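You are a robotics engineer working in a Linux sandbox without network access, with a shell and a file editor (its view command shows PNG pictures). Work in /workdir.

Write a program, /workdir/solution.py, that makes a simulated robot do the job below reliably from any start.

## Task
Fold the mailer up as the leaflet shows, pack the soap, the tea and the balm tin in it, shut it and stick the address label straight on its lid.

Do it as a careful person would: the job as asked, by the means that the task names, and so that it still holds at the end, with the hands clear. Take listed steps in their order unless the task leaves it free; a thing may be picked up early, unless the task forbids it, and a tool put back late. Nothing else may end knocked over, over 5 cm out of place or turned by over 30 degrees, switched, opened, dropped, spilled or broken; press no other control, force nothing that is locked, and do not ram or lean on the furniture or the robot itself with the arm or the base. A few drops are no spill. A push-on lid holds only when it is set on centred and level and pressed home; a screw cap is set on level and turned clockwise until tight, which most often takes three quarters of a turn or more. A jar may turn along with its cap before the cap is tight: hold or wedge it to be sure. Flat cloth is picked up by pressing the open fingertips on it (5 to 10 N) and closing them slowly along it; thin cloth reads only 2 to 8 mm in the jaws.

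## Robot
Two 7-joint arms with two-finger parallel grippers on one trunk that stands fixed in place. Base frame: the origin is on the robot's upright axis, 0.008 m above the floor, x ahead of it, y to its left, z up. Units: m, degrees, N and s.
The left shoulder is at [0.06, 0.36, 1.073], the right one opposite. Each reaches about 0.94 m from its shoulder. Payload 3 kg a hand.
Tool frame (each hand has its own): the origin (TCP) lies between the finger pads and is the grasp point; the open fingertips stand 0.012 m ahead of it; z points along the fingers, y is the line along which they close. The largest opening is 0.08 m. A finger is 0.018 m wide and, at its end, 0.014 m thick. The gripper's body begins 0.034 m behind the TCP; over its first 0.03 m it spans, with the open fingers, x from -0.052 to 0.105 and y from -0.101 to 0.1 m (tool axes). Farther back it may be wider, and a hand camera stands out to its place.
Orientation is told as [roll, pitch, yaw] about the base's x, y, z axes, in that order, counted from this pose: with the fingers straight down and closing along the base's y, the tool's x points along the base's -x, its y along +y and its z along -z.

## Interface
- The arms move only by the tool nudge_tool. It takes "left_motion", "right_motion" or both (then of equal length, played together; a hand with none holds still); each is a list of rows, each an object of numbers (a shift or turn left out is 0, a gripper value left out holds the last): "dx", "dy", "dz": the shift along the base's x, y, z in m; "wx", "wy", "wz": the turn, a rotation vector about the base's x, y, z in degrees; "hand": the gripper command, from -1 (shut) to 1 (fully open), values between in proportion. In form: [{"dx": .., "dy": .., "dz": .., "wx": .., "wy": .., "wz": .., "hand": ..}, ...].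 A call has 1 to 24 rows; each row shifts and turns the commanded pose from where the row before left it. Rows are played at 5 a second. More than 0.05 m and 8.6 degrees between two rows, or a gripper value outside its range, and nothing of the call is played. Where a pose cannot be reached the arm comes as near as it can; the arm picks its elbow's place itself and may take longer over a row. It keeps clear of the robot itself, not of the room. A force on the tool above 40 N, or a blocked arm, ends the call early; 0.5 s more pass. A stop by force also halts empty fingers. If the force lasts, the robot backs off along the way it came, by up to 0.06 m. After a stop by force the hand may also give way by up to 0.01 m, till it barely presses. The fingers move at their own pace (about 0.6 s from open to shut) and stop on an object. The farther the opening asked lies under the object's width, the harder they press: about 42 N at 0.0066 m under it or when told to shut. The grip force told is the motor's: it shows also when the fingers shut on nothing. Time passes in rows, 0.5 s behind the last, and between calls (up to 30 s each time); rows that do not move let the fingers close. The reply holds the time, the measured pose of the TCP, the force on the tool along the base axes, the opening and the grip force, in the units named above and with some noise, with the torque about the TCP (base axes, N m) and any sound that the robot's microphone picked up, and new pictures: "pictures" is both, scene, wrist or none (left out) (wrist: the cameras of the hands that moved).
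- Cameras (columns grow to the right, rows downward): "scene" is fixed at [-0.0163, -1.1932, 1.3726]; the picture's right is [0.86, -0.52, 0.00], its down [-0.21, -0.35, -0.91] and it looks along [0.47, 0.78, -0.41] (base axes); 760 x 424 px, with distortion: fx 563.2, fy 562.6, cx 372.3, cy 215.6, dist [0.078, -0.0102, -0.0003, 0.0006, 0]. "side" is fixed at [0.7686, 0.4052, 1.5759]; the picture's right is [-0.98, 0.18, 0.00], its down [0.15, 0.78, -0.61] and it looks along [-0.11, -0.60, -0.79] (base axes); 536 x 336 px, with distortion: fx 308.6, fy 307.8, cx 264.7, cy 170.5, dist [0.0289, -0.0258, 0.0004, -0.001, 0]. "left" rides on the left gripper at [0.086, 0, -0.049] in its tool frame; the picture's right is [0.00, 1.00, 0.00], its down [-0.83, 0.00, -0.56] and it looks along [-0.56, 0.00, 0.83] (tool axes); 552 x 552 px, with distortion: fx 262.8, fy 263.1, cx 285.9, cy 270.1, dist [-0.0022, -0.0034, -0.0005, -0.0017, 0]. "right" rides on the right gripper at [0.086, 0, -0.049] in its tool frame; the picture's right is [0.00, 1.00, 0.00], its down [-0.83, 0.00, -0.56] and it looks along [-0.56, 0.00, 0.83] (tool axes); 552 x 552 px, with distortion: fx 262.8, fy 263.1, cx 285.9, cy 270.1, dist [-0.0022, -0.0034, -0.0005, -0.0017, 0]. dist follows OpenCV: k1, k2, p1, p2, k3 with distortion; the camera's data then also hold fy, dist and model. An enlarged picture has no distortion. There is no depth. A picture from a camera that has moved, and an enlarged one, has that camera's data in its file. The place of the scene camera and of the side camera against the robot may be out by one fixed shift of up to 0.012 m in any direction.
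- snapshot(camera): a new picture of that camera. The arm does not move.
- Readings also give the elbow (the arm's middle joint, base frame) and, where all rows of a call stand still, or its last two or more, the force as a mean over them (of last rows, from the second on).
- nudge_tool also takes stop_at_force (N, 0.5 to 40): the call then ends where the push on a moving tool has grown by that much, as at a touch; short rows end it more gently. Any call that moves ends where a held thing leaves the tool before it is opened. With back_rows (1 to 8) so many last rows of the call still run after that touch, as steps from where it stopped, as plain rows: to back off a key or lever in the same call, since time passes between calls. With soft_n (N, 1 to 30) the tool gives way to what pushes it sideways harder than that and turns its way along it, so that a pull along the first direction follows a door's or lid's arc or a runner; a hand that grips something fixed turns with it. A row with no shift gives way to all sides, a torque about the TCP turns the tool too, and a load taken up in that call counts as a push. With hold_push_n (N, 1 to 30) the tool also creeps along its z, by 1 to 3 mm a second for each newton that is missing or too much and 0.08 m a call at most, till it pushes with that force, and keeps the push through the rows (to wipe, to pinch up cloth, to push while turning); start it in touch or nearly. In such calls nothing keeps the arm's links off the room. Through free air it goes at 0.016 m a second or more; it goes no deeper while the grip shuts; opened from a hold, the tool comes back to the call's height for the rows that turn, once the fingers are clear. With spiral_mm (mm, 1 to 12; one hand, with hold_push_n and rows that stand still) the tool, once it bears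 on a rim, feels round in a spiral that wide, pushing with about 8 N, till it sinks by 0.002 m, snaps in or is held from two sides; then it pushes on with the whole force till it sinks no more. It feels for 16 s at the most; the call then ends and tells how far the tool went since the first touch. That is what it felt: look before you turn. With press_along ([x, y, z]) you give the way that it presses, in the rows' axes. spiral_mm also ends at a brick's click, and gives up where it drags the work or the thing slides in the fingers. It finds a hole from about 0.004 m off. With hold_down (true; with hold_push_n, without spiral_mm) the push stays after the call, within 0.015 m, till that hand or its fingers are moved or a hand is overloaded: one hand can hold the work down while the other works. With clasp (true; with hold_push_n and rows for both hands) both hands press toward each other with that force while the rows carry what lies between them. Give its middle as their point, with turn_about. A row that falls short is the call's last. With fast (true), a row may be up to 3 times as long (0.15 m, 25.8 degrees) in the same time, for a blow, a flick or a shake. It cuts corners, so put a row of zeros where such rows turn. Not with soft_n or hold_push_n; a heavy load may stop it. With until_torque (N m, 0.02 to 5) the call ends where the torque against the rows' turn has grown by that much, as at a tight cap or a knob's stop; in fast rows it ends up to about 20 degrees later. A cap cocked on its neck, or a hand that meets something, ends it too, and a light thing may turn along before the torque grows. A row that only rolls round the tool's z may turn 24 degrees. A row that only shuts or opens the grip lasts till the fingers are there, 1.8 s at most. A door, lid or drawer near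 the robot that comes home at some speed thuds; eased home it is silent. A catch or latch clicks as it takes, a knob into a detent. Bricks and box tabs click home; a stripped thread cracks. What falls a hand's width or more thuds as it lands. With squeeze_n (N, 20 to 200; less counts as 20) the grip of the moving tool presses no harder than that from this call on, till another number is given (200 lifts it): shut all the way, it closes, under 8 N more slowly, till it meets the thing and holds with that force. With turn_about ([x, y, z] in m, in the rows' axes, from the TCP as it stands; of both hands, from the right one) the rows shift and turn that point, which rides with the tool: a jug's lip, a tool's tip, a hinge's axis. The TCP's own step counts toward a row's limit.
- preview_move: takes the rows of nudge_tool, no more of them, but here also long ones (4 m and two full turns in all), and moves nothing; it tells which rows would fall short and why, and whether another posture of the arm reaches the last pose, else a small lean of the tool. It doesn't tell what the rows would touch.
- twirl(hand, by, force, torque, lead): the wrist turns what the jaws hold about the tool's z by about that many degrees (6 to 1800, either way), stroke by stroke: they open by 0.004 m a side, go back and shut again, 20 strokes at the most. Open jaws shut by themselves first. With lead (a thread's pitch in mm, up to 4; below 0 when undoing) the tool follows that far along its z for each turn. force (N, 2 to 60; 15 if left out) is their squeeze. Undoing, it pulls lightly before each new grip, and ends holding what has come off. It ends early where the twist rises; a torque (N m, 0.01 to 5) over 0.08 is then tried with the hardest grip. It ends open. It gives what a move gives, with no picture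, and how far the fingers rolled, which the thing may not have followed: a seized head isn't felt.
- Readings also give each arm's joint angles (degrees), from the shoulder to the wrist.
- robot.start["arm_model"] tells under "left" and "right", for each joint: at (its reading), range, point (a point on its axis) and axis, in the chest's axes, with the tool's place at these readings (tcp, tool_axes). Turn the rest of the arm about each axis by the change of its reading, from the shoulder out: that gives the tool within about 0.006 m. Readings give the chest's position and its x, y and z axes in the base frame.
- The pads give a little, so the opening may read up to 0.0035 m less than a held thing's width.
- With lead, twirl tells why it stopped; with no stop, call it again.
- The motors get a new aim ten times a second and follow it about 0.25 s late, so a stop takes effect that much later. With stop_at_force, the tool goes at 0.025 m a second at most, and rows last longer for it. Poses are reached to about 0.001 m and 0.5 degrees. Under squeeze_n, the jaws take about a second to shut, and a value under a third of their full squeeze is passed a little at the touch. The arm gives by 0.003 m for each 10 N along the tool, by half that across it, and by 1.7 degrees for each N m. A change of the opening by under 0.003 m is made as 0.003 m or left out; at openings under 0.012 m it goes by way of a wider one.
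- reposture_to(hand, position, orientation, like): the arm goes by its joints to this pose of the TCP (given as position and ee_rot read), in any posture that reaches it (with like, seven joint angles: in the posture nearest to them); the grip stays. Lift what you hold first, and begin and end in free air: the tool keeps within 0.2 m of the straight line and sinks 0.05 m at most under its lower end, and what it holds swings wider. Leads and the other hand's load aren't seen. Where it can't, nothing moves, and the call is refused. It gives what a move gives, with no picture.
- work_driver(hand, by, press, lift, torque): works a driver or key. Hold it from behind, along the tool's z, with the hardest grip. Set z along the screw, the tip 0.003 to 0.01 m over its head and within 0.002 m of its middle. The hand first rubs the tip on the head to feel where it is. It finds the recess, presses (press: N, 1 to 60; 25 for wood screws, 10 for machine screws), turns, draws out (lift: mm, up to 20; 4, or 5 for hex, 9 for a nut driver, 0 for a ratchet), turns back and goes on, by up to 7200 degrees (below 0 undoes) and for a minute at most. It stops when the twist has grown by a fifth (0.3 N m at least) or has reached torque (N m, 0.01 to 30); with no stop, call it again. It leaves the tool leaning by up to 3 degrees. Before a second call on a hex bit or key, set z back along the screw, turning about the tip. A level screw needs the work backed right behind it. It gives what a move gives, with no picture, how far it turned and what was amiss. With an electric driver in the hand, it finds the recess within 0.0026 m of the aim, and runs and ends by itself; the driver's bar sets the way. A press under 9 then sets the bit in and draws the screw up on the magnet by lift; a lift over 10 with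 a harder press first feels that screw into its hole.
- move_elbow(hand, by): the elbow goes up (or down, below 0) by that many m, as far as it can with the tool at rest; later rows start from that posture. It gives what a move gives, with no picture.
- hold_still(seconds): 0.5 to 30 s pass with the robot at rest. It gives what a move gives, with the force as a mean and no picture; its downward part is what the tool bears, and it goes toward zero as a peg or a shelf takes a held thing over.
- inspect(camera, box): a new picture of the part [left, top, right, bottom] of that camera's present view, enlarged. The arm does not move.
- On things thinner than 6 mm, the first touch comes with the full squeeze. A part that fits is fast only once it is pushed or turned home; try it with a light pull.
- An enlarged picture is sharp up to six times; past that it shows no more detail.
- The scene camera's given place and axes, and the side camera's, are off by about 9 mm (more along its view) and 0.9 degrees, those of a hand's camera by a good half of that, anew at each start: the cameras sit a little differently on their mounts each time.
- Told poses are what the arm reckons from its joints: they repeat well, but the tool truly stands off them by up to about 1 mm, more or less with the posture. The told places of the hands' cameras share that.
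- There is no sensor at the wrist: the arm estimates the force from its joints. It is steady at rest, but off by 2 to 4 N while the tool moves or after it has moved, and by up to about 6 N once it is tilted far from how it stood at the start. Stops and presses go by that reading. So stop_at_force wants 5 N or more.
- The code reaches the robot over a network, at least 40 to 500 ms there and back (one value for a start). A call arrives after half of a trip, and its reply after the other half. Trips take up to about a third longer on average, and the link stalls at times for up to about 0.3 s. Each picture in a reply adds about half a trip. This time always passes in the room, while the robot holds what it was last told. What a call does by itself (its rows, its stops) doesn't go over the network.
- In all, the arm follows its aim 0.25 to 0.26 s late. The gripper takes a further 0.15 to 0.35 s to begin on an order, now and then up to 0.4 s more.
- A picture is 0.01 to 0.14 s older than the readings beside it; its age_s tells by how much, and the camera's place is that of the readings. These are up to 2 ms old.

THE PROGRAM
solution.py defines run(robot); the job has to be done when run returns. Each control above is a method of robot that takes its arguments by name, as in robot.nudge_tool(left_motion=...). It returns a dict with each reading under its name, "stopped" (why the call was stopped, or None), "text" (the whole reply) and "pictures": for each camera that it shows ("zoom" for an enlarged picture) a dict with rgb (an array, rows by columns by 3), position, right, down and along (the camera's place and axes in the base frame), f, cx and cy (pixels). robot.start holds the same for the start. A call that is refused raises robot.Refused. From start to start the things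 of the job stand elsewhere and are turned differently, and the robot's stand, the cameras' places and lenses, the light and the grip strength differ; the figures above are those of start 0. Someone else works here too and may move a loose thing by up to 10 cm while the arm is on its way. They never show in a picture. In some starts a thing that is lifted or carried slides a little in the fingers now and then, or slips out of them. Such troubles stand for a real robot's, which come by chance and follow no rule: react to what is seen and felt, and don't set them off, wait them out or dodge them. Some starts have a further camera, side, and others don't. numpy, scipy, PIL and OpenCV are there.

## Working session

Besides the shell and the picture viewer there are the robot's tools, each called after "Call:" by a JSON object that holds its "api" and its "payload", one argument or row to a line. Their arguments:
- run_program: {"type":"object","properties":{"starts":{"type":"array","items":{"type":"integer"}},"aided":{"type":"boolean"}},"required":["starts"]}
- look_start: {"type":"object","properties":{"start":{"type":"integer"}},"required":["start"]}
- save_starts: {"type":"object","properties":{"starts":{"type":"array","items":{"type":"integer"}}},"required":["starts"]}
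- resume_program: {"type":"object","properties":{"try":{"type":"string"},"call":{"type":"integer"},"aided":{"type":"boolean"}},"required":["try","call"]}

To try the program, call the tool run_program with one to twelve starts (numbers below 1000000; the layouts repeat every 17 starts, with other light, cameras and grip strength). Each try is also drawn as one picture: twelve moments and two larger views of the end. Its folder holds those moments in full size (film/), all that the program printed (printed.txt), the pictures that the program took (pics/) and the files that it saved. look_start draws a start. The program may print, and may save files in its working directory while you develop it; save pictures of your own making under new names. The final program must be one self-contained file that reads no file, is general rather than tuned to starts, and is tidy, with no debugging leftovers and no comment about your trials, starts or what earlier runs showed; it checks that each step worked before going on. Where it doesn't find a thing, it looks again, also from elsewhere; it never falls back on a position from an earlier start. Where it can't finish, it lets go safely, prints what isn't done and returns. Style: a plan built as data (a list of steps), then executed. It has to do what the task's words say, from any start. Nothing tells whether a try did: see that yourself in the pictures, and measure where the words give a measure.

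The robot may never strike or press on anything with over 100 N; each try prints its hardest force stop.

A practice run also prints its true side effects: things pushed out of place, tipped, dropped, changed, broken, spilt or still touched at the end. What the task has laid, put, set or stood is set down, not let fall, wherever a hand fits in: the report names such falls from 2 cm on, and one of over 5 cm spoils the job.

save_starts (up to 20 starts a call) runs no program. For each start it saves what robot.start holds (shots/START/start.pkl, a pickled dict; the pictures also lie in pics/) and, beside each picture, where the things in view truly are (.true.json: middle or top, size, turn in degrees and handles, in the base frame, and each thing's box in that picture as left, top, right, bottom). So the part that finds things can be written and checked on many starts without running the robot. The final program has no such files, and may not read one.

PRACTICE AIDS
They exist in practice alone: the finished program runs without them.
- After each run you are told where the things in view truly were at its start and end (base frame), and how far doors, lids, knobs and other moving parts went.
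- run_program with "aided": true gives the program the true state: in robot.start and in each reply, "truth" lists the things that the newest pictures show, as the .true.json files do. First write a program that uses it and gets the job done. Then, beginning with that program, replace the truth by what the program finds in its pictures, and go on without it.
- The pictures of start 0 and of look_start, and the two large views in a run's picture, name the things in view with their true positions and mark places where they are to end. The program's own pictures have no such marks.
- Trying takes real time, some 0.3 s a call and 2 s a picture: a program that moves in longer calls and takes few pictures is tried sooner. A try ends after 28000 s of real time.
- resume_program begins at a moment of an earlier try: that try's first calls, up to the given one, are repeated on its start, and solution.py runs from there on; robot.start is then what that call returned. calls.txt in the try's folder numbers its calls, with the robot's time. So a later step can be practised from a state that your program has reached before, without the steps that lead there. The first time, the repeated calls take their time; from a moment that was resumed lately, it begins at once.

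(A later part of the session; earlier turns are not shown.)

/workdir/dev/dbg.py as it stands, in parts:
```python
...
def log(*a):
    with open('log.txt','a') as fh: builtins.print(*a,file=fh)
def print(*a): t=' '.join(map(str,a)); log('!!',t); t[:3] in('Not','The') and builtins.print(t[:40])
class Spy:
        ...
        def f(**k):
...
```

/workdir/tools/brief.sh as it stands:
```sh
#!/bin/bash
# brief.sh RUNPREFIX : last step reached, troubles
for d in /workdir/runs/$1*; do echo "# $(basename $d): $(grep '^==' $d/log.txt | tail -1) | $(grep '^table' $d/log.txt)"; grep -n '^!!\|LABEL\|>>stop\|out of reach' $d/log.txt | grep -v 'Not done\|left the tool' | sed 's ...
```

Call:
{"api": "run_program", "payload": {
  "starts": [17,19,20,22],
  "aided": true
}}

```text
start 17: the program ran to its end; ended at 574 s after 319 calls; force stops 0; side effects: none; picture: runs/092_start17/film.png
truly, at the start (base frame, m): mailer middle [0.637, -0.127, 0.738], turned -126.0 degrees; soap middle [0.547, 0.117, 0.747], turned 62.0 degrees; mailer inside top [0.641, -0.129, 0.739], turned -126.0 degrees; tea middle [0.832, 0.137, 0.747], turned -127.0 degrees; balm tin middle [0.717, -0.559, 0.747], turned 5.0 degrees; address label middle [0.9, -0.338, 0.811], turned -98.0 degrees; mailer left front ear middle [0.645, 0.019, 0.738], turned to -0.0 degrees (shut 90.0, open 0.0); mailer right inner wall middle [0.526, -0.283, 0.738], turned to 0.0 degrees (shut 90.0, open 0.0); mailer left inner wall middle [0.749, 0.029, 0.738], turned to 0.0 degrees (shut 90.0, open 0.0); mailer left wall top middle [0.731, 0.005, 0.738], turned to 0.0 degrees (shut 90.0, open 0.0); mailer right wall top middle [0.543, -0.259, 0.738], turned to 0.0 degrees (shut 90.0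, open 0.0); mailer left outer wall middle [0.714, -0.02, 0.738], turned to -0.0 degrees (shut 90.0, open 0.0); mailer right outer wall middle [0.561, -0.234, 0.738], turned to -0.0 degrees (shut 90.0, open 0.0); mailer right front ear middle [0.502, -0.181, 0.738], turned to -0.0 degrees (shut 90.0, open 0.0); mailer front wall middle [0.572, -0.081, 0.738], turned to -0.0 degrees (shut 90.0, open 0.0); mailer right back ear middle [0.63, -0.273, 0.738], turned to 0.0 degrees (shut 90.0, open 0.0)
truly, at the end (base frame, m): mailer middle [0.569, 0.0, 0.738], turned -88.0 degrees; soap middle [0.664, 0.285, 0.747], turned 0.0 degrees; mailer inside top [0.573, 0.0, 0.739], turned -88.0 degrees; tea middle [0.773, 0.264, 0.747], turned -90.0 degrees; balm tin middle [0.717, -0.559, 0.747], turned 5.0 degrees; address label middle [0.9, -0.338, 0.811], turned -98.0 degrees; mailer left lid wing middle [0.635, 0.114, 0.842], turned to -1.3 degrees (shut 90.0, open 0.0); mailer right lid wing middle [0.643, -0.11, 0.842], turned to -1.4 degrees (shut 90.0, open 0.0); mailer left inner wall middle [0.562, 0.189, 0.754], turned to -0.8 degrees (shut 90.0, open 0.0); mailer right wall top middle [0.573, -0.1, 0.793], turned to 84.2 degrees (shut 90.0, open 0.0); mailer left wall top middle [0.563, 0.161, 0.744], turned to 16.6 degrees (shut 90.0, open 0.0); mailer left front ear middle [0.535, 0.103, 0.764], turned to 78.5 degrees (shut 90.0, open 0.0); mailer right front ear middle [0.543, -0.101, 0.764], turned to 89.4 degrees (shut 90.0, open 0.0); mailer right outer wall middle [0.573, -0.104, 0.765], turned to 89.5 degrees (shut 90.0, open 0.0); mailer tuck flap middle [0.659, 0.003, 0.913], turned to 1.2 degrees (shut 90.0, open 0.0); mailer right inner wall middle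 [0.573, -0.097, 0.766], turned to 95.0 degrees (shut 90.0, open 0.0)
truly, parts that move: mailer left front ear turns from 90 (shut) to 0 (open) degrees: -0 at the start, -1 to 166.9 on the way, 78.5 at the end; mailer right inner wall turns from 90 (shut) to 0 (open) degrees: 0 at the start, -0.2 to 113.8 on the way, 95 at the end; mailer left inner wall turns from 90 (shut) to 0 (open) degrees: 0 at the start, -4.2 to 3.7 on the way, -0.8 at the end; mailer left wall top turns from 90 (shut) to 0 (open) degrees: 0 at the start, -0.5 to 16.8 on the way, 16.6 at the end; mailer right wall top turns from 90 (shut) to 0 (open) degrees: 0 at the start, -0.6 to 89.2 on the way, 84.2 at the end; mailer left outer wall turns from 90 (shut) to 0 (open) degrees: -0 at the start, -2.8 to 6.8 on the way, 4.8 at the end; mailer right outer wall turns from 90 (shut) to 0 (open) degrees: -0 at the start, -1.9 to 90.4 on the way, 89.5 at the end; mailer right front ear turns from 90 (shut) to 0 (open) degrees: -0 at the start, -1 to 171.7 on the way, 89.4 at the end
Not done: bend the left side up; lock th

start 19: the program ran to its end; ended at 1155 s after 585 calls; force stops 4, the hardest at 44 N; side effects: none; picture: runs/092_start19/film.png
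truly, at the start (base frame, m): mailer middle [0.414, 0.06, 0.745], turned -94.0 degrees; soap middle [0.577, 0.354, 0.754], turned -23.0 degrees; mailer inside top [0.418, 0.06, 0.746], turned -94.0 degrees; tea middle [0.57, 0.253, 0.754], turned -89.0 degrees; balm tin middle [0.618, -0.204, 0.754], turned 29.0 degrees; address label middle [0.512, -0.326, 0.818], turned -103.0 degrees; label feeder middle [0.551, -0.335, 0.781], turned -103.0 degrees; mailer left back ear middle [0.501, 0.176, 0.745], turned to 0.0 degrees (shut 90.0, open 0.0); mailer left inner wall middle [0.428, 0.252, 0.745], turned to 0.0 degrees (shut 90.0, open 0.0); mailer left wall top middle [0.426, 0.221, 0.745], turned to 0.0 degrees (shut 90.0, open 0.0); mailer right lid wing middle [0.564, -0.064, 0.745], turned to 0.0 degrees (shut 90.0, open 0.0); mailer left outer wall middle [0.424, 0.191, 0.745], turned to -0.0 degrees (shut 90.0, open 0.0); mailer left lid wing middle [0.581, 0.159, 0.745], turned to 0.0 degrees (shut 90.0, open 0.0); mailer right back ear middle [0.483, -0.068, 0.745], turned to 0.0 degrees (shut 90.0, open 0.0); mailer right inner wall middle [0.399, -0.131, 0.745], turned to 0.0 degrees (shut 90.0, open 0.0); mailer left front ear middle [0.345, 0.189, 0.745], turned to -0.0 degrees (shut 90.0, open 0.0)
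truly, at the end (base frame, m): mailer middle [0.574, 0.096, 0.745], turned -90.0 degrees; soap middle [0.573, 0.143, 0.757], turned 0.0 degrees; mailer inside top [0.578, 0.096, 0.746], turned -90.0 degrees; tea middle [0.573, 0.041, 0.757], turned -91.0 degrees; balm tin middle [0.572, 0.091, 0.757], turned 90.0 degrees; address label middle [0.574, 0.097, 0.799], turned -90.0 degrees; mailer left wall top middle [0.574, 0.196, 0.8], turned to 80.8 degrees (shut 90.0, open 0.0); mailer right wall top middle [0.574, -0.004, 0.8], turned to 84.2 degrees (shut 90.0, open 0.0); mailer left front ear middle [0.544, 0.196, 0.771], turned to 89.5 degrees (shut 90.0, open 0.0); mailer right front ear middle [0.544, -0.004, 0.771], turned to 89.5 degrees (shut 90.0, open 0.0); mailer left outer wall middle [0.574, 0.2, 0.773], turned to 89.6 degrees (shut 90.0, open 0.0); mailer right outer wall middle [0.574, -0.007, 0.773], turned to 89.6 degrees (shut 90.0, open 0.0); mailer left inner wall middle [0.574, 0.193, 0.774], turned to 98.3 degrees (shut 90.0, open 0.0); mailer left lid wing middle [0.575, 0.187, 0.778], turned to 94.1 degrees (shut 90.0, open 0.0); mailer right inner wall middle [0.574, -0.001, 0.774], turned to 96.0 degrees (shut 90.0, open 0.0); mailer right lid wing middle [0.575, 0.006, 0.778], turned to 94.1 degrees (shut 90.0, open 0.0)
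truly, parts that move: mailer left back ear turns from 90 (shut) to 0 (open) degrees: 0 at the start, -8.8 to 146.1 on the way, 89.5 at the end; mailer left inner wall turns from 90 (shut) to 0 (open) degrees: 0 at the start, 0 to 106.5 on the way, 98.3 at the end; mailer left wall top turns from 90 (shut) to 0 (open) degrees: 0 at the start, -0.6 to 99.3 on the way, 80.8 at the end; mailer right lid wing turns from 90 (shut) to 0 (open) degrees: 0 at the start, -1.3 to 172 on the way, 94.1 at the end; mailer left outer wall turns from 90 (shut) to 0 (open) degrees: -0 at the start, -2.4 to 90.4 on the way, 89.6 at the end; mailer left lid wing turns from 90 (shut) to 0 (open) degrees: 0 at the start, -1.3 to 172 on the way, 94.1 at the end; mailer right back ear turns from 90 (shut) to 0 (open) degrees: 0 at the start, -8.8 to 149.9 on the way, 89.5 at the end; mailer right inner wall turns from 90 (shut) to 0 (open) degrees: 0 at the start, -0.5 to 112.4 on the way, 96 at the end
The mailer is folded, packed, shut and l

start 20: the program ran to its end; ended at 859 s after 450 calls; force stops 0; side effects: none; picture: runs/092_start20/film.png
truly, at the start (base frame, m): mailer middle [0.441, -0.097, 0.736], turned -113.0 degrees; soap middle [0.481, 0.225, 0.746], turned 98.0 degrees; mailer inside top [0.445, -0.099, 0.738], turned -113.0 degrees; tea middle [0.47, 0.327, 0.746], turned -155.0 degrees; balm tin middle [0.47, -0.493, 0.745], turned 102.0 degrees; address label middle [0.653, -0.361, 0.81], turned -67.0 degrees; mailer left inner wall middle [0.517, 0.079, 0.736], turned to 0.0 degrees (shut 90.0, open 0.0); mailer left wall top middle [0.505, 0.052, 0.736], turned to 0.0 degrees (shut 90.0, open 0.0); mailer left outer wall middle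 [0.493, 0.023, 0.736], turned to -0.0 degrees (shut 90.0, open 0.0); mailer left back ear middle [0.562, -0.015, 0.736], turned to 0.0 degrees (shut 90.0, open 0.0); label feeder middle [0.69, -0.345, 0.772], turned -67.0 degrees; leaflet middle [0.816, 0.218, 0.867], turned -75.0 degrees; mailer left front ear middle [0.417, 0.047, 0.736], turned to -0.0 degrees (shut 90.0, open 0.0); mailer left lid wing middle [0.632, -0.057, 0.736], turned to 0.0 degrees (shut 90.0, open 0.0); mailer right lid wing middle [0.543, -0.263, 0.736], turned to 0.0 degrees (shut 90.0, open 0.0); mailer right back ear middle [0.465, -0.241, 0.736], turned to 0.0 degrees (shut 90.0, open 0.0)
truly, at the end (base frame, m): mailer middle [0.549, 0.047, 0.736], turned -79.0 degrees; soap middle [0.539, 0.093, 0.749], turned -169.0 degrees; mailer inside top [0.553, 0.047, 0.738], turned -79.0 degrees; tea middle [0.557, -0.004, 0.749], turned -79.0 degrees; balm tin middle [0.547, 0.043, 0.748], turned 72.0 degrees; address label middle [0.653, -0.361, 0.81], turned -67.0 degrees; mailer left lid wing middle [0.584, 0.162, 0.844], turned to 40.5 degrees (shut 90.0, open 0.0); mailer tuck flap middle [0.638, 0.064, 0.911], turned to 1.2 degrees (shut 90.0, open 0.0); mailer left wall top middle [0.53, 0.145, 0.792], turned to 80.6 degrees (shut 90.0, open 0.0); mailer left outer wall middle [0.529, 0.148, 0.764], turned to 89.6 degrees (shut 90.0, open 0.0); mailer left inner wall middle [0.531, 0.141, 0.765], turned to 98.6 degrees (shut 90.0, open 0.0); mailer left front ear middle [0.501, 0.139, 0.763], turned to 89.5 degrees (shut 90.0, open 0.0); mailer left back ear middle [0.559, 0.151, 0.763], turned to 89.5 degrees (shut 90.0, open 0.0); mailer lid middle [0.616, 0.059, 0.84], turned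 to -17.3 degrees (shut 90.0, open 0.0); label feeder middle [0.69, -0.345, 0.772], turned -67.0 degrees; mailer right lid wing middle [0.638, -0.05, 0.84], turned to -1.4 degrees (shut 90.0, open 0.0)
truly, parts that move: mailer left inner wall turns from 90 (shut) to 0 (open) degrees: 0 at the start, -0.5 to 108.1 on the way, 98.6 at the end; mailer left wall top turns from 90 (shut) to 0 (open) degrees: 0 at the start, -0.8 to 99.4 on the way, 80.6 at the end; mailer left outer wall turns from 90 (shut) to 0 (open) degrees: -0 at the start, -1.6 to 90.4 on the way, 89.6 at the end; mailer left back ear turns from 90 (shut) to 0 (open) degrees: 0 at the start, -9.4 to 140.1 on the way, 89.5 at the end; mailer left front ear turns from 90 (shut) to 0 (open) degrees: -0 at the start, -0.9 to 165.8 on the way, 89.5 at the end; mailer left lid wing turns from 90 (shut) to 0 (open) degrees: 0 at the start, -1.4 to 47.9 on the way, 40.5 at the end; mailer right lid wing turns from 90 (shut) to 0 (open) degrees: 0 at the start, -1.5 to 0.2 on the way, -1.4 at the end; mailer right back ear turns from 90 (shut) to 0 (open) degrees: 0 at the start, -9.4 to 150.7 on the way, 89.4 at the end
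Not done: fold the left wing; fold the r

start 22: the program ran to its end; ended at 976 s after 496 calls; force stops 0; side effects: none; picture: runs/092_start22/film.png
truly, at the start (base frame, m): mailer middle [0.576, -0.229, 0.751], turned 83.0 degrees; soap middle [0.496, 0.232, 0.761], turned 160.0 degrees; mailer inside top [0.572, -0.229, 0.753], turned 83.0 degrees; tea middle [0.497, 0.066, 0.761], turned 123.0 degrees; balm tin middle [0.419, -0.465, 0.76], turned 24.0 degrees; address label middle [0.738, -0.513, 0.825], turned -99.0 degrees; mailer left lid wing middle [0.404, -0.321, 0.751], turned to 0.0 degrees (shut 90.0, open 0.0); mailer left back ear middle [0.483, -0.342, 0.751], turned to 0.0 degrees (shut 90.0, open 0.0); mailer right inner wall middle [0.599, -0.039, 0.751], turned to 0.0 degrees (shut 90.0, open 0.0); mailer left inner wall middle [0.552, -0.42, 0.751], turned to 0.0 degrees (shut 90.0, open 0.0); mailer left wall top middle [0.556, -0.39, 0.751], turned to 0.0 degrees (shut 90.0, open 0.0); mailer right back ear middle [0.513, -0.098, 0.751], turned to 0.0 degrees (shut 90.0, open 0.0); mailer right lid wing middle [0.431, -0.099, 0.751], turned to 0.0 degrees (shut 90.0, open 0.0); mailer left outer wall middle [0.56, -0.36, 0.751], turned to -0.0 degrees (shut 90.0, open 0.0); mailer right wall top middle [0.595, -0.069, 0.751], turned to 0.0 degrees (shut 90.0, open 0.0); mailer lid middle [0.418, -0.21, 0.751], turned to -0.0 degrees (shut 90.0, open 0.0)
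truly, at the end (base frame, m): mailer middle [0.567, -0.005, 0.751], turned -93.0 degrees; soap middle [0.57, 0.044, 0.764], turned 176.0 degrees; tea middle [0.562, -0.057, 0.764], turned 87.0 degrees; balm tin middle [0.563, -0.009, 0.763], turned -15.0 degrees; address label middle [0.572, -0.003, 0.806], turned -93.0 degrees; mailer right wall top middle [0.561, -0.105, 0.807], turned to 82.9 degrees (shut 90.0, open 0.0); mailer left wall top middle [0.573, 0.095, 0.807], turned to 81.8 degrees (shut 90.0, open 0.0); mailer right front ear middle [0.532, -0.103, 0.778], turned to 89.5 degrees (shut 90.0, open 0.0); mailer right outer wall middle [0.561, -0.109, 0.779], turned to 89.6 degrees (shut 90.0, open 0.0); mailer left front ear middle [0.543, 0.096, 0.778], turned to 89.5 degrees (shut 90.0, open 0.0); mailer right inner wall middle [0.562, -0.102, 0.78], turned to 97.2 degrees (shut 90.0, open 0.0); mailer right lid wing middle [0.563, -0.095, 0.784], turned to 95.4 degrees (shut 90.0, open 0.0); mailer left outer wall middle [0.573, 0.098, 0.779], turned to 89.6 degrees (shut 90.0, open 0.0); mailer left inner wall middle [0.572, 0.091, 0.78], turned to 98.3 degrees (shut 90.0, open 0.0); mailer left lid wing middle [0.573, 0.085, 0.784], turned to 95.5 degrees (shut 90.0, open 0.0); mailer left back ear middle [0.602, 0.093, 0.777], turned to 89.5 degrees (shut 90.0, open 0.0)
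truly, parts that move: mailer left lid wing turns from 90 (shut) to 0 (open) degrees: 0 at the start, -1.4 to 172 on the way, 95.5 at the end; mailer left back ear turns from 90 (shut) to 0 (open) degrees: 0 at the start, -9.6 to 148.2 on the way, 89.5 at the end; mailer right inner wall turns from 90 (shut) to 0 (open) degrees: 0 at the start, -0.6 to 120.4 on the way, 97.2 at the end; mailer left inner wall turns from 90 (shut) to 0 (open) degrees: 0 at the start, -0.7 to 120.1 on the way, 98.3 at the end; mailer left wall top turns from 90 (shut) to 0 (open) degrees: 0 at the start, -1.1 to 99.4 on the way, 81.8 at the end; mailer right back ear turns from 90 (shut) to 0 (open) degrees: 0 at the start, -9.6 to 152.6 on the way, 89.5 at the end; mailer right lid wing turns from 90 (shut) to 0 (open) degrees: 0 at the start, -1.5 to 172 on the way, 95.4 at the end; mailer left outer wall turns from 90 (shut) to 0 (open) degrees: -0 at the start, -0.5 to 90.4 on the way, 89.6 at the end
The mailer is folded, packed, shut and l
```

```bash
cd /workdir; tools/brief.sh 092 5
```

```text
# 092_start17: == 14 bend the left side up (call 257) | table [478.    0.  736.9] 0.2 box [564.   0.] turn [668.   0.] flat [556. -68.] edge [556. -76.]
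168:!! After trying to bend the left side up, the left outer wall stands at 13 degrees.
179:!! After trying to bend the left side up, the left outer wall stands at 12 degrees.
190:!! After trying to bend the left side up, the left outer wall stands at 13 degrees.
# 092_start19: == 23 stick the label on (call 551) | table [304.6   0.  743.1] 1.3 box [572.  96.] turn [524.  80.] flat [508.  12.] edge [384. -76.]
12:!! Could not move the soap out of the way: the soap is not in the hand.
23: 59 clear_away/set_down  |-0,1 0 t0|| >>stopped in row 6 (left hand): F at 40 N 
81: 159 fold_back B=17 |1,-2 0 t0|| >>stopped in row 5 (right hand): F at 40 N 
82:!! Could not fold the back wall up: stopped in row 5 (right hand): F at 40 N 
87:!! After trying to fold the back wall up, the back wall stands at 16 degrees, the base stands at 14 degrees.
# 092_start20: == 19 fold the left wing (call 371) | table [306.2   0.  734.7] 7.0 box [548.  40.] turn [516.  28.] flat [488. -72.] edge [396. -76.]
211:!! Could not pack the balm tin: the balm tin is not in the hand.
215:!! After trying to pack the balm tin, the balm tin does not show in the box.
235: 387 sweep_flap/travel  |-1,-2 -1 t0||1,0,11 >>left hand out of reach, approached as far as the arm can: row 6 (row 6: joint 2, 7 at its end (1 is at the sho
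236:!! Could not fold the left wing: the left arm cannot reach.
238: 389 let_go  |-1,-2 -1 t0||1,1,10 >>left hand out of reach, approached as far as the arm can: row 6 (row 6: joint 2, 7 at its end (1 is at the sho
# 092_start22: == 23 stick the label on (call 462) | table [377.9   0.  749.7] -4.2 box [560.   0.] turn [568.   0.] flat [488. -72.] edge [452. -76.]
314: LABEL 1.0 [2.9 1.4 0.8] 0.0
315:!! The mailer is folded, packed, shut and labelled.
```

```bash
cd /workdir && cat > tools/sec.sh <<'E'
#!/bin/bash
# sec.sh RUN from to : log lines by call number, only those that say something
awk -v a=$2 -v b=$3 '{if($1+0>0)n=$1+0} n>=a&&n<=b' /workdir/runs/$1/log.txt | grep "=\|>>\|!!\|SETTLE\|LABEL\|${4:-@@@}" | sed 's/(the readings.*//; s/the force on the tool/F/; s/; the commanded.*//; s/passed its limit//; s/, approached as far as the arm can: row [0-9]*//' | cut -c1-150
E
chmod +x tools/sec.sh; tools/sec.sh 092_start17 250 276 lift_side; echo; tools/brief.sh 092_start19 30 | tail -n+7;  tools/sec.sh 092_start19 28 60 grip; tools/sec.sh 092_start19 150 160 fold_back; echo; tools/sec.sh 092_start20 340 362 grip; awk '$1>=371 && $1<=388' runs/092_start20/joints.txt | cut -d'|' -f1 | tr -s ' '
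```

```text
 251 lock_first_side/roll_side LBe=73 |0,-1 0 t0|| g40.3 
 257 LOOK 0.90 off -0,-2 0 t0 B=84(87) t=0 F=101(89) LBe=84(73) LFe=90(78) Lid=-10(-14) RBe=86(89) RFe=91 RI=99(96) RO=92 RT=81(84)
== 14 bend the left side up (call 257)
 261 lift_side/travel B=89 |-0,-2 0 t1|| 
 262 lift_side B=79 |-0,0 0 t8|| 
 263 lift_side B=69 |-0,2 0 t19|| 
 264 lift_side  |2,3 0 t18|-5,1,2| 
 265 lift_side B=89 LI=4 LO=6 LT=4 |1,0 -1 t2|| 
 266 lift_side/brace_wall  |1,0 -1 t0||6,-7,18 
 267 lift_side LI=-1 LT=17 |-0,-1 0 t0||2,-4,17 
 274 LOOK 0.82 off 0,-2 -1 t0 LBe=84(73) LFe=90(78) LO=13(4) Lid=-19(-14)
!! After trying to bend the left side up, the left outer wall stands at 13 degrees.

94: 180 fold_back  |1,1 0 t0||1,0,6 >>stopped in row 2 (left hand): F at 44 N 
95:!! Could not fold the back wall up: stopped in row 2 (left hand): F at 44 N 
101:!! After trying to fold the back wall up, the back wall stands at 14 degrees, the base stands at 13 degrees.
187: 308 roll_side/travel  |0,-0 -0 t0|| g20.0 >>stopped in row 16 (right hand): F at 40 N 
188:!! Could not lock the right side: stopped in row 16 (right hand): F at 40 N 
193:!! After trying to lock the right side, the right outer wall stands at 20 degrees, the front wall stands at 69 degrees, the back wall stands at 63 degrees.
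363: LABEL 0.99 [-1.9  0.1  0.2] 0.0
364:!! The mailer is folded, packed, shut and labelled.
 29 SETTLE soap True 0.72 [578. 353.] [-0.6  0.7]
 32 pick_up/grip  |-0,1 0 t0|| g0.0 
!! Could not move the soap out of the way: the soap is not in the hand.
 33 let_go/grip  |-0,1 0 t0|| g25.0 
 35 let_go/grip  |-0,1 0 t0|| g80.1 
 41 SETTLE soap True 0.74 [641. 303.] [0.5 0.2]
 43 SETTLE soap True 0.72 [641. 303.] [0.2 0.4]
 46 pick_up/grip  |-0,1 0 t0|| g49.7 
 49 set_down/grip  |-0,1 0 t0|| g53.8 
 51 SETTLE soap True 0.72 [656. 364.] [-0.1 -0. ]
== 2 move the tea out of the way (call 51)
 53 SETTLE tea True 0.99 [571. 253.] [-1.1  0.3]
 56 pick_up/grip  |-0,1 0 t0|| g40.8 
 59 clear_away/set_down  |-0,1 0 t0|| >>stopped in row 6 (left hand): F  at 40 N 
 60 set_down/grip  |-0,1 0 t0|| g45.8 
 150 LOOK 0.96 off 1,-0 0 t10 B=11 t=11 F=69 Lid=-0
== 8 fold the back wall up (call 150)
 153 fold_back  |1,-0 0 t10|-2,-1,14| 
 155 fold_back/travel  |1,-0 0 t2|-3,0,14| 
 156 fold_back/press_on  |1,-0 0 t5|-3,0,15| 
 157 fold_back/press_on  |1,-0 0 t0|-3,0,14|1,-2,15 
 158 fold_back/press_on  |1,-0 0 t0|-2,0,14|-1,-3,25 
 159 fold_back B=17 |1,-2 0 t0|| >>stopped in row 5 (right hand): F  at 40 N 
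!! Could not fold the back wall up: stopped in row 5 (right hand): F  at 40 N 

 341 pick_up/grip  |1,-2 -1 t0|| g46.4 
 342 pack/travel  |1,-2 -1 t0|| >>stopped in row 12 (right hand): the held thing left the tool
!! Could not pack the balm tin: the balm tin is not in the hand.
 344 let_go/grip  |1,-2 -1 t0|| g79.6 
 346 let_go/grip  |1,-2 -1 t0|| g25.0 
 353 LOOK 0.68 off 1,-2 -1 t0 Lid=-17
!! After trying to pack the balm tin, the balm tin does not show in the box.
 358 SETTLE balm tin True 0.87 [ 534. -336.] [-2.  -0.1]
 360 SETTLE balm tin True 0.92 [ 534. -335.] [-2.3 -1.1]
372 nudge -91 52 108 144 -51 64 -20
373 nudge -91 52 108 144 -51 64 -20
374 nudge -91 52 108 144 -51 64 -20
375 nudge -91 52 108 144 -51 64 -20
376 nudge -66 77 77 120 -43 51 -43
377 repos -67 81 79 119 -48 54 -40
378 nudge -64 83 75 119 -52 50 -38
379 nudge -64 83 75 119 -52 50 -38
380 nudge -53 49 62 132 -75 19 37
381 nudge -53 49 62 132 -75 18 37
382 nudge -64 46 72 137 -67 21 30
383 repos -57 34 65 140 -46 11 17
384 repos -53 28 63 142 -28 8 3
385 repos -48 24 61 143 -8 6 -12
386 nudge -81 85 82 134 -45 33 -170
387 nudge -83 99 83 131 -47 40 -209
388 nudge -83 99 83 131 -46 40 -209
```

```bash
cd /workdir && for r in 089_start24 092_start22; do a=$(grep "^== 19" runs/$r/log.txt | sed 's/.*call //; s/)//'); awk -v a=$a '$1>=a+5 && $1<=a+20' runs/$r/joints.txt | sed 's/|[-0-9 ]*/ /' | tr -s ' ' | grep -v grip; done; grep -h "SETTLE" runs/092_start19/log.txt | sed -n '10,13p'; python - <<'E'
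import cv2,glob,numpy as np
fs=sorted(glob.glob('/workdir/runs/092_start19/look_*.jpg')); print([f[-7:-4] for f in fs])
cv2.imwrite('/tmp/m.png',np.vstack([cv2.imread(f) for f in fs if f[-7:-4] in('150',)]+[cv2.imread([f for f in fs if int(f[-7:-4])>308][0])]))
E
```

```text
349 repos -81 54 106 139 -53 67 -14 ready_elbow/reposture
350 repos -87 39 109 140 -40 56 -23 ready_elbow/reposture
351 nudge -53 70 73 111 -33 50 -54 bend_flap/travel
352 repos -56 82 80 109 -47 57 -46 ready_elbow/reposture
353 nudge -52 83 76 110 -49 53 -45 fold_wing/bend_flap
355 nudge -45 52 60 125 -72 19 28 fold_wing/bend_flap
357 nudge -54 48 68 130 -66 22 24 fold_wing/bend_flap
358 repos -55 52 71 130 -71 25 26 ready_elbow/reposture
359 nudge -65 71 78 120 3 40 99 sweep_flap/travel
360 nudge -61 79 69 116 -0 38 91 sweep_flap/travel
361 nudge -54 81 69 119 -0 28 92 fold_wing/sweep_flap
362 nudge -51 82 69 115 0 29 92 fold_wing
364 nudge -68 74 74 126 1 36 94 fold_wing
364 repos -79 56 106 137 -54 70 -12 ready_elbow/reposture
365 repos -85 42 108 139 -42 59 -21 ready_elbow/reposture
366 nudge -48 73 75 102 -33 59 -57 bend_flap/travel
367 repos -50 77 78 102 -38 62 -54 ready_elbow/reposture
368 nudge -47 80 75 103 -41 57 -53 fold_wing/bend_flap
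370 nudge -41 49 59 123 -54 19 10 fold_wing/bend_flap
372 nudge -50 46 67 127 -50 23 7 fold_wing/bend_flap
373 repos -54 56 73 125 -65 31 15 ready_elbow/reposture
374 nudge -59 69 76 111 7 50 97 sweep_flap/travel
375 nudge -54 76 68 108 4 47 90 sweep_flap/travel
376 nudge -50 78 68 112 4 37 91 fold_wing/sweep_flap
377 nudge -46 78 68 108 5 38 91 fold_wing
379 nudge -62 71 73 118 6 45 93 fold_wing
 62 SETTLE tea True 0.99 [460. 420.] [-1.5  0.4]
 66 SETTLE balm tin True 1.00 [ 619. -205.] [-1.2  1.3]
 74 SETTLE balm tin True 0.82 [ 656. -187.] [-0.9 -0.6]
 408 SETTLE soap True 0.72 [657. 364.] [-0.7  0.3]
['027', '079', '088', '095', '102', '117', '120', '127', '150', '169', '190', '209', '223', '248', '273', '297', '318', '362', '380', '406', '419', '434', '447', '473', '507', '529', '551', '585']
```

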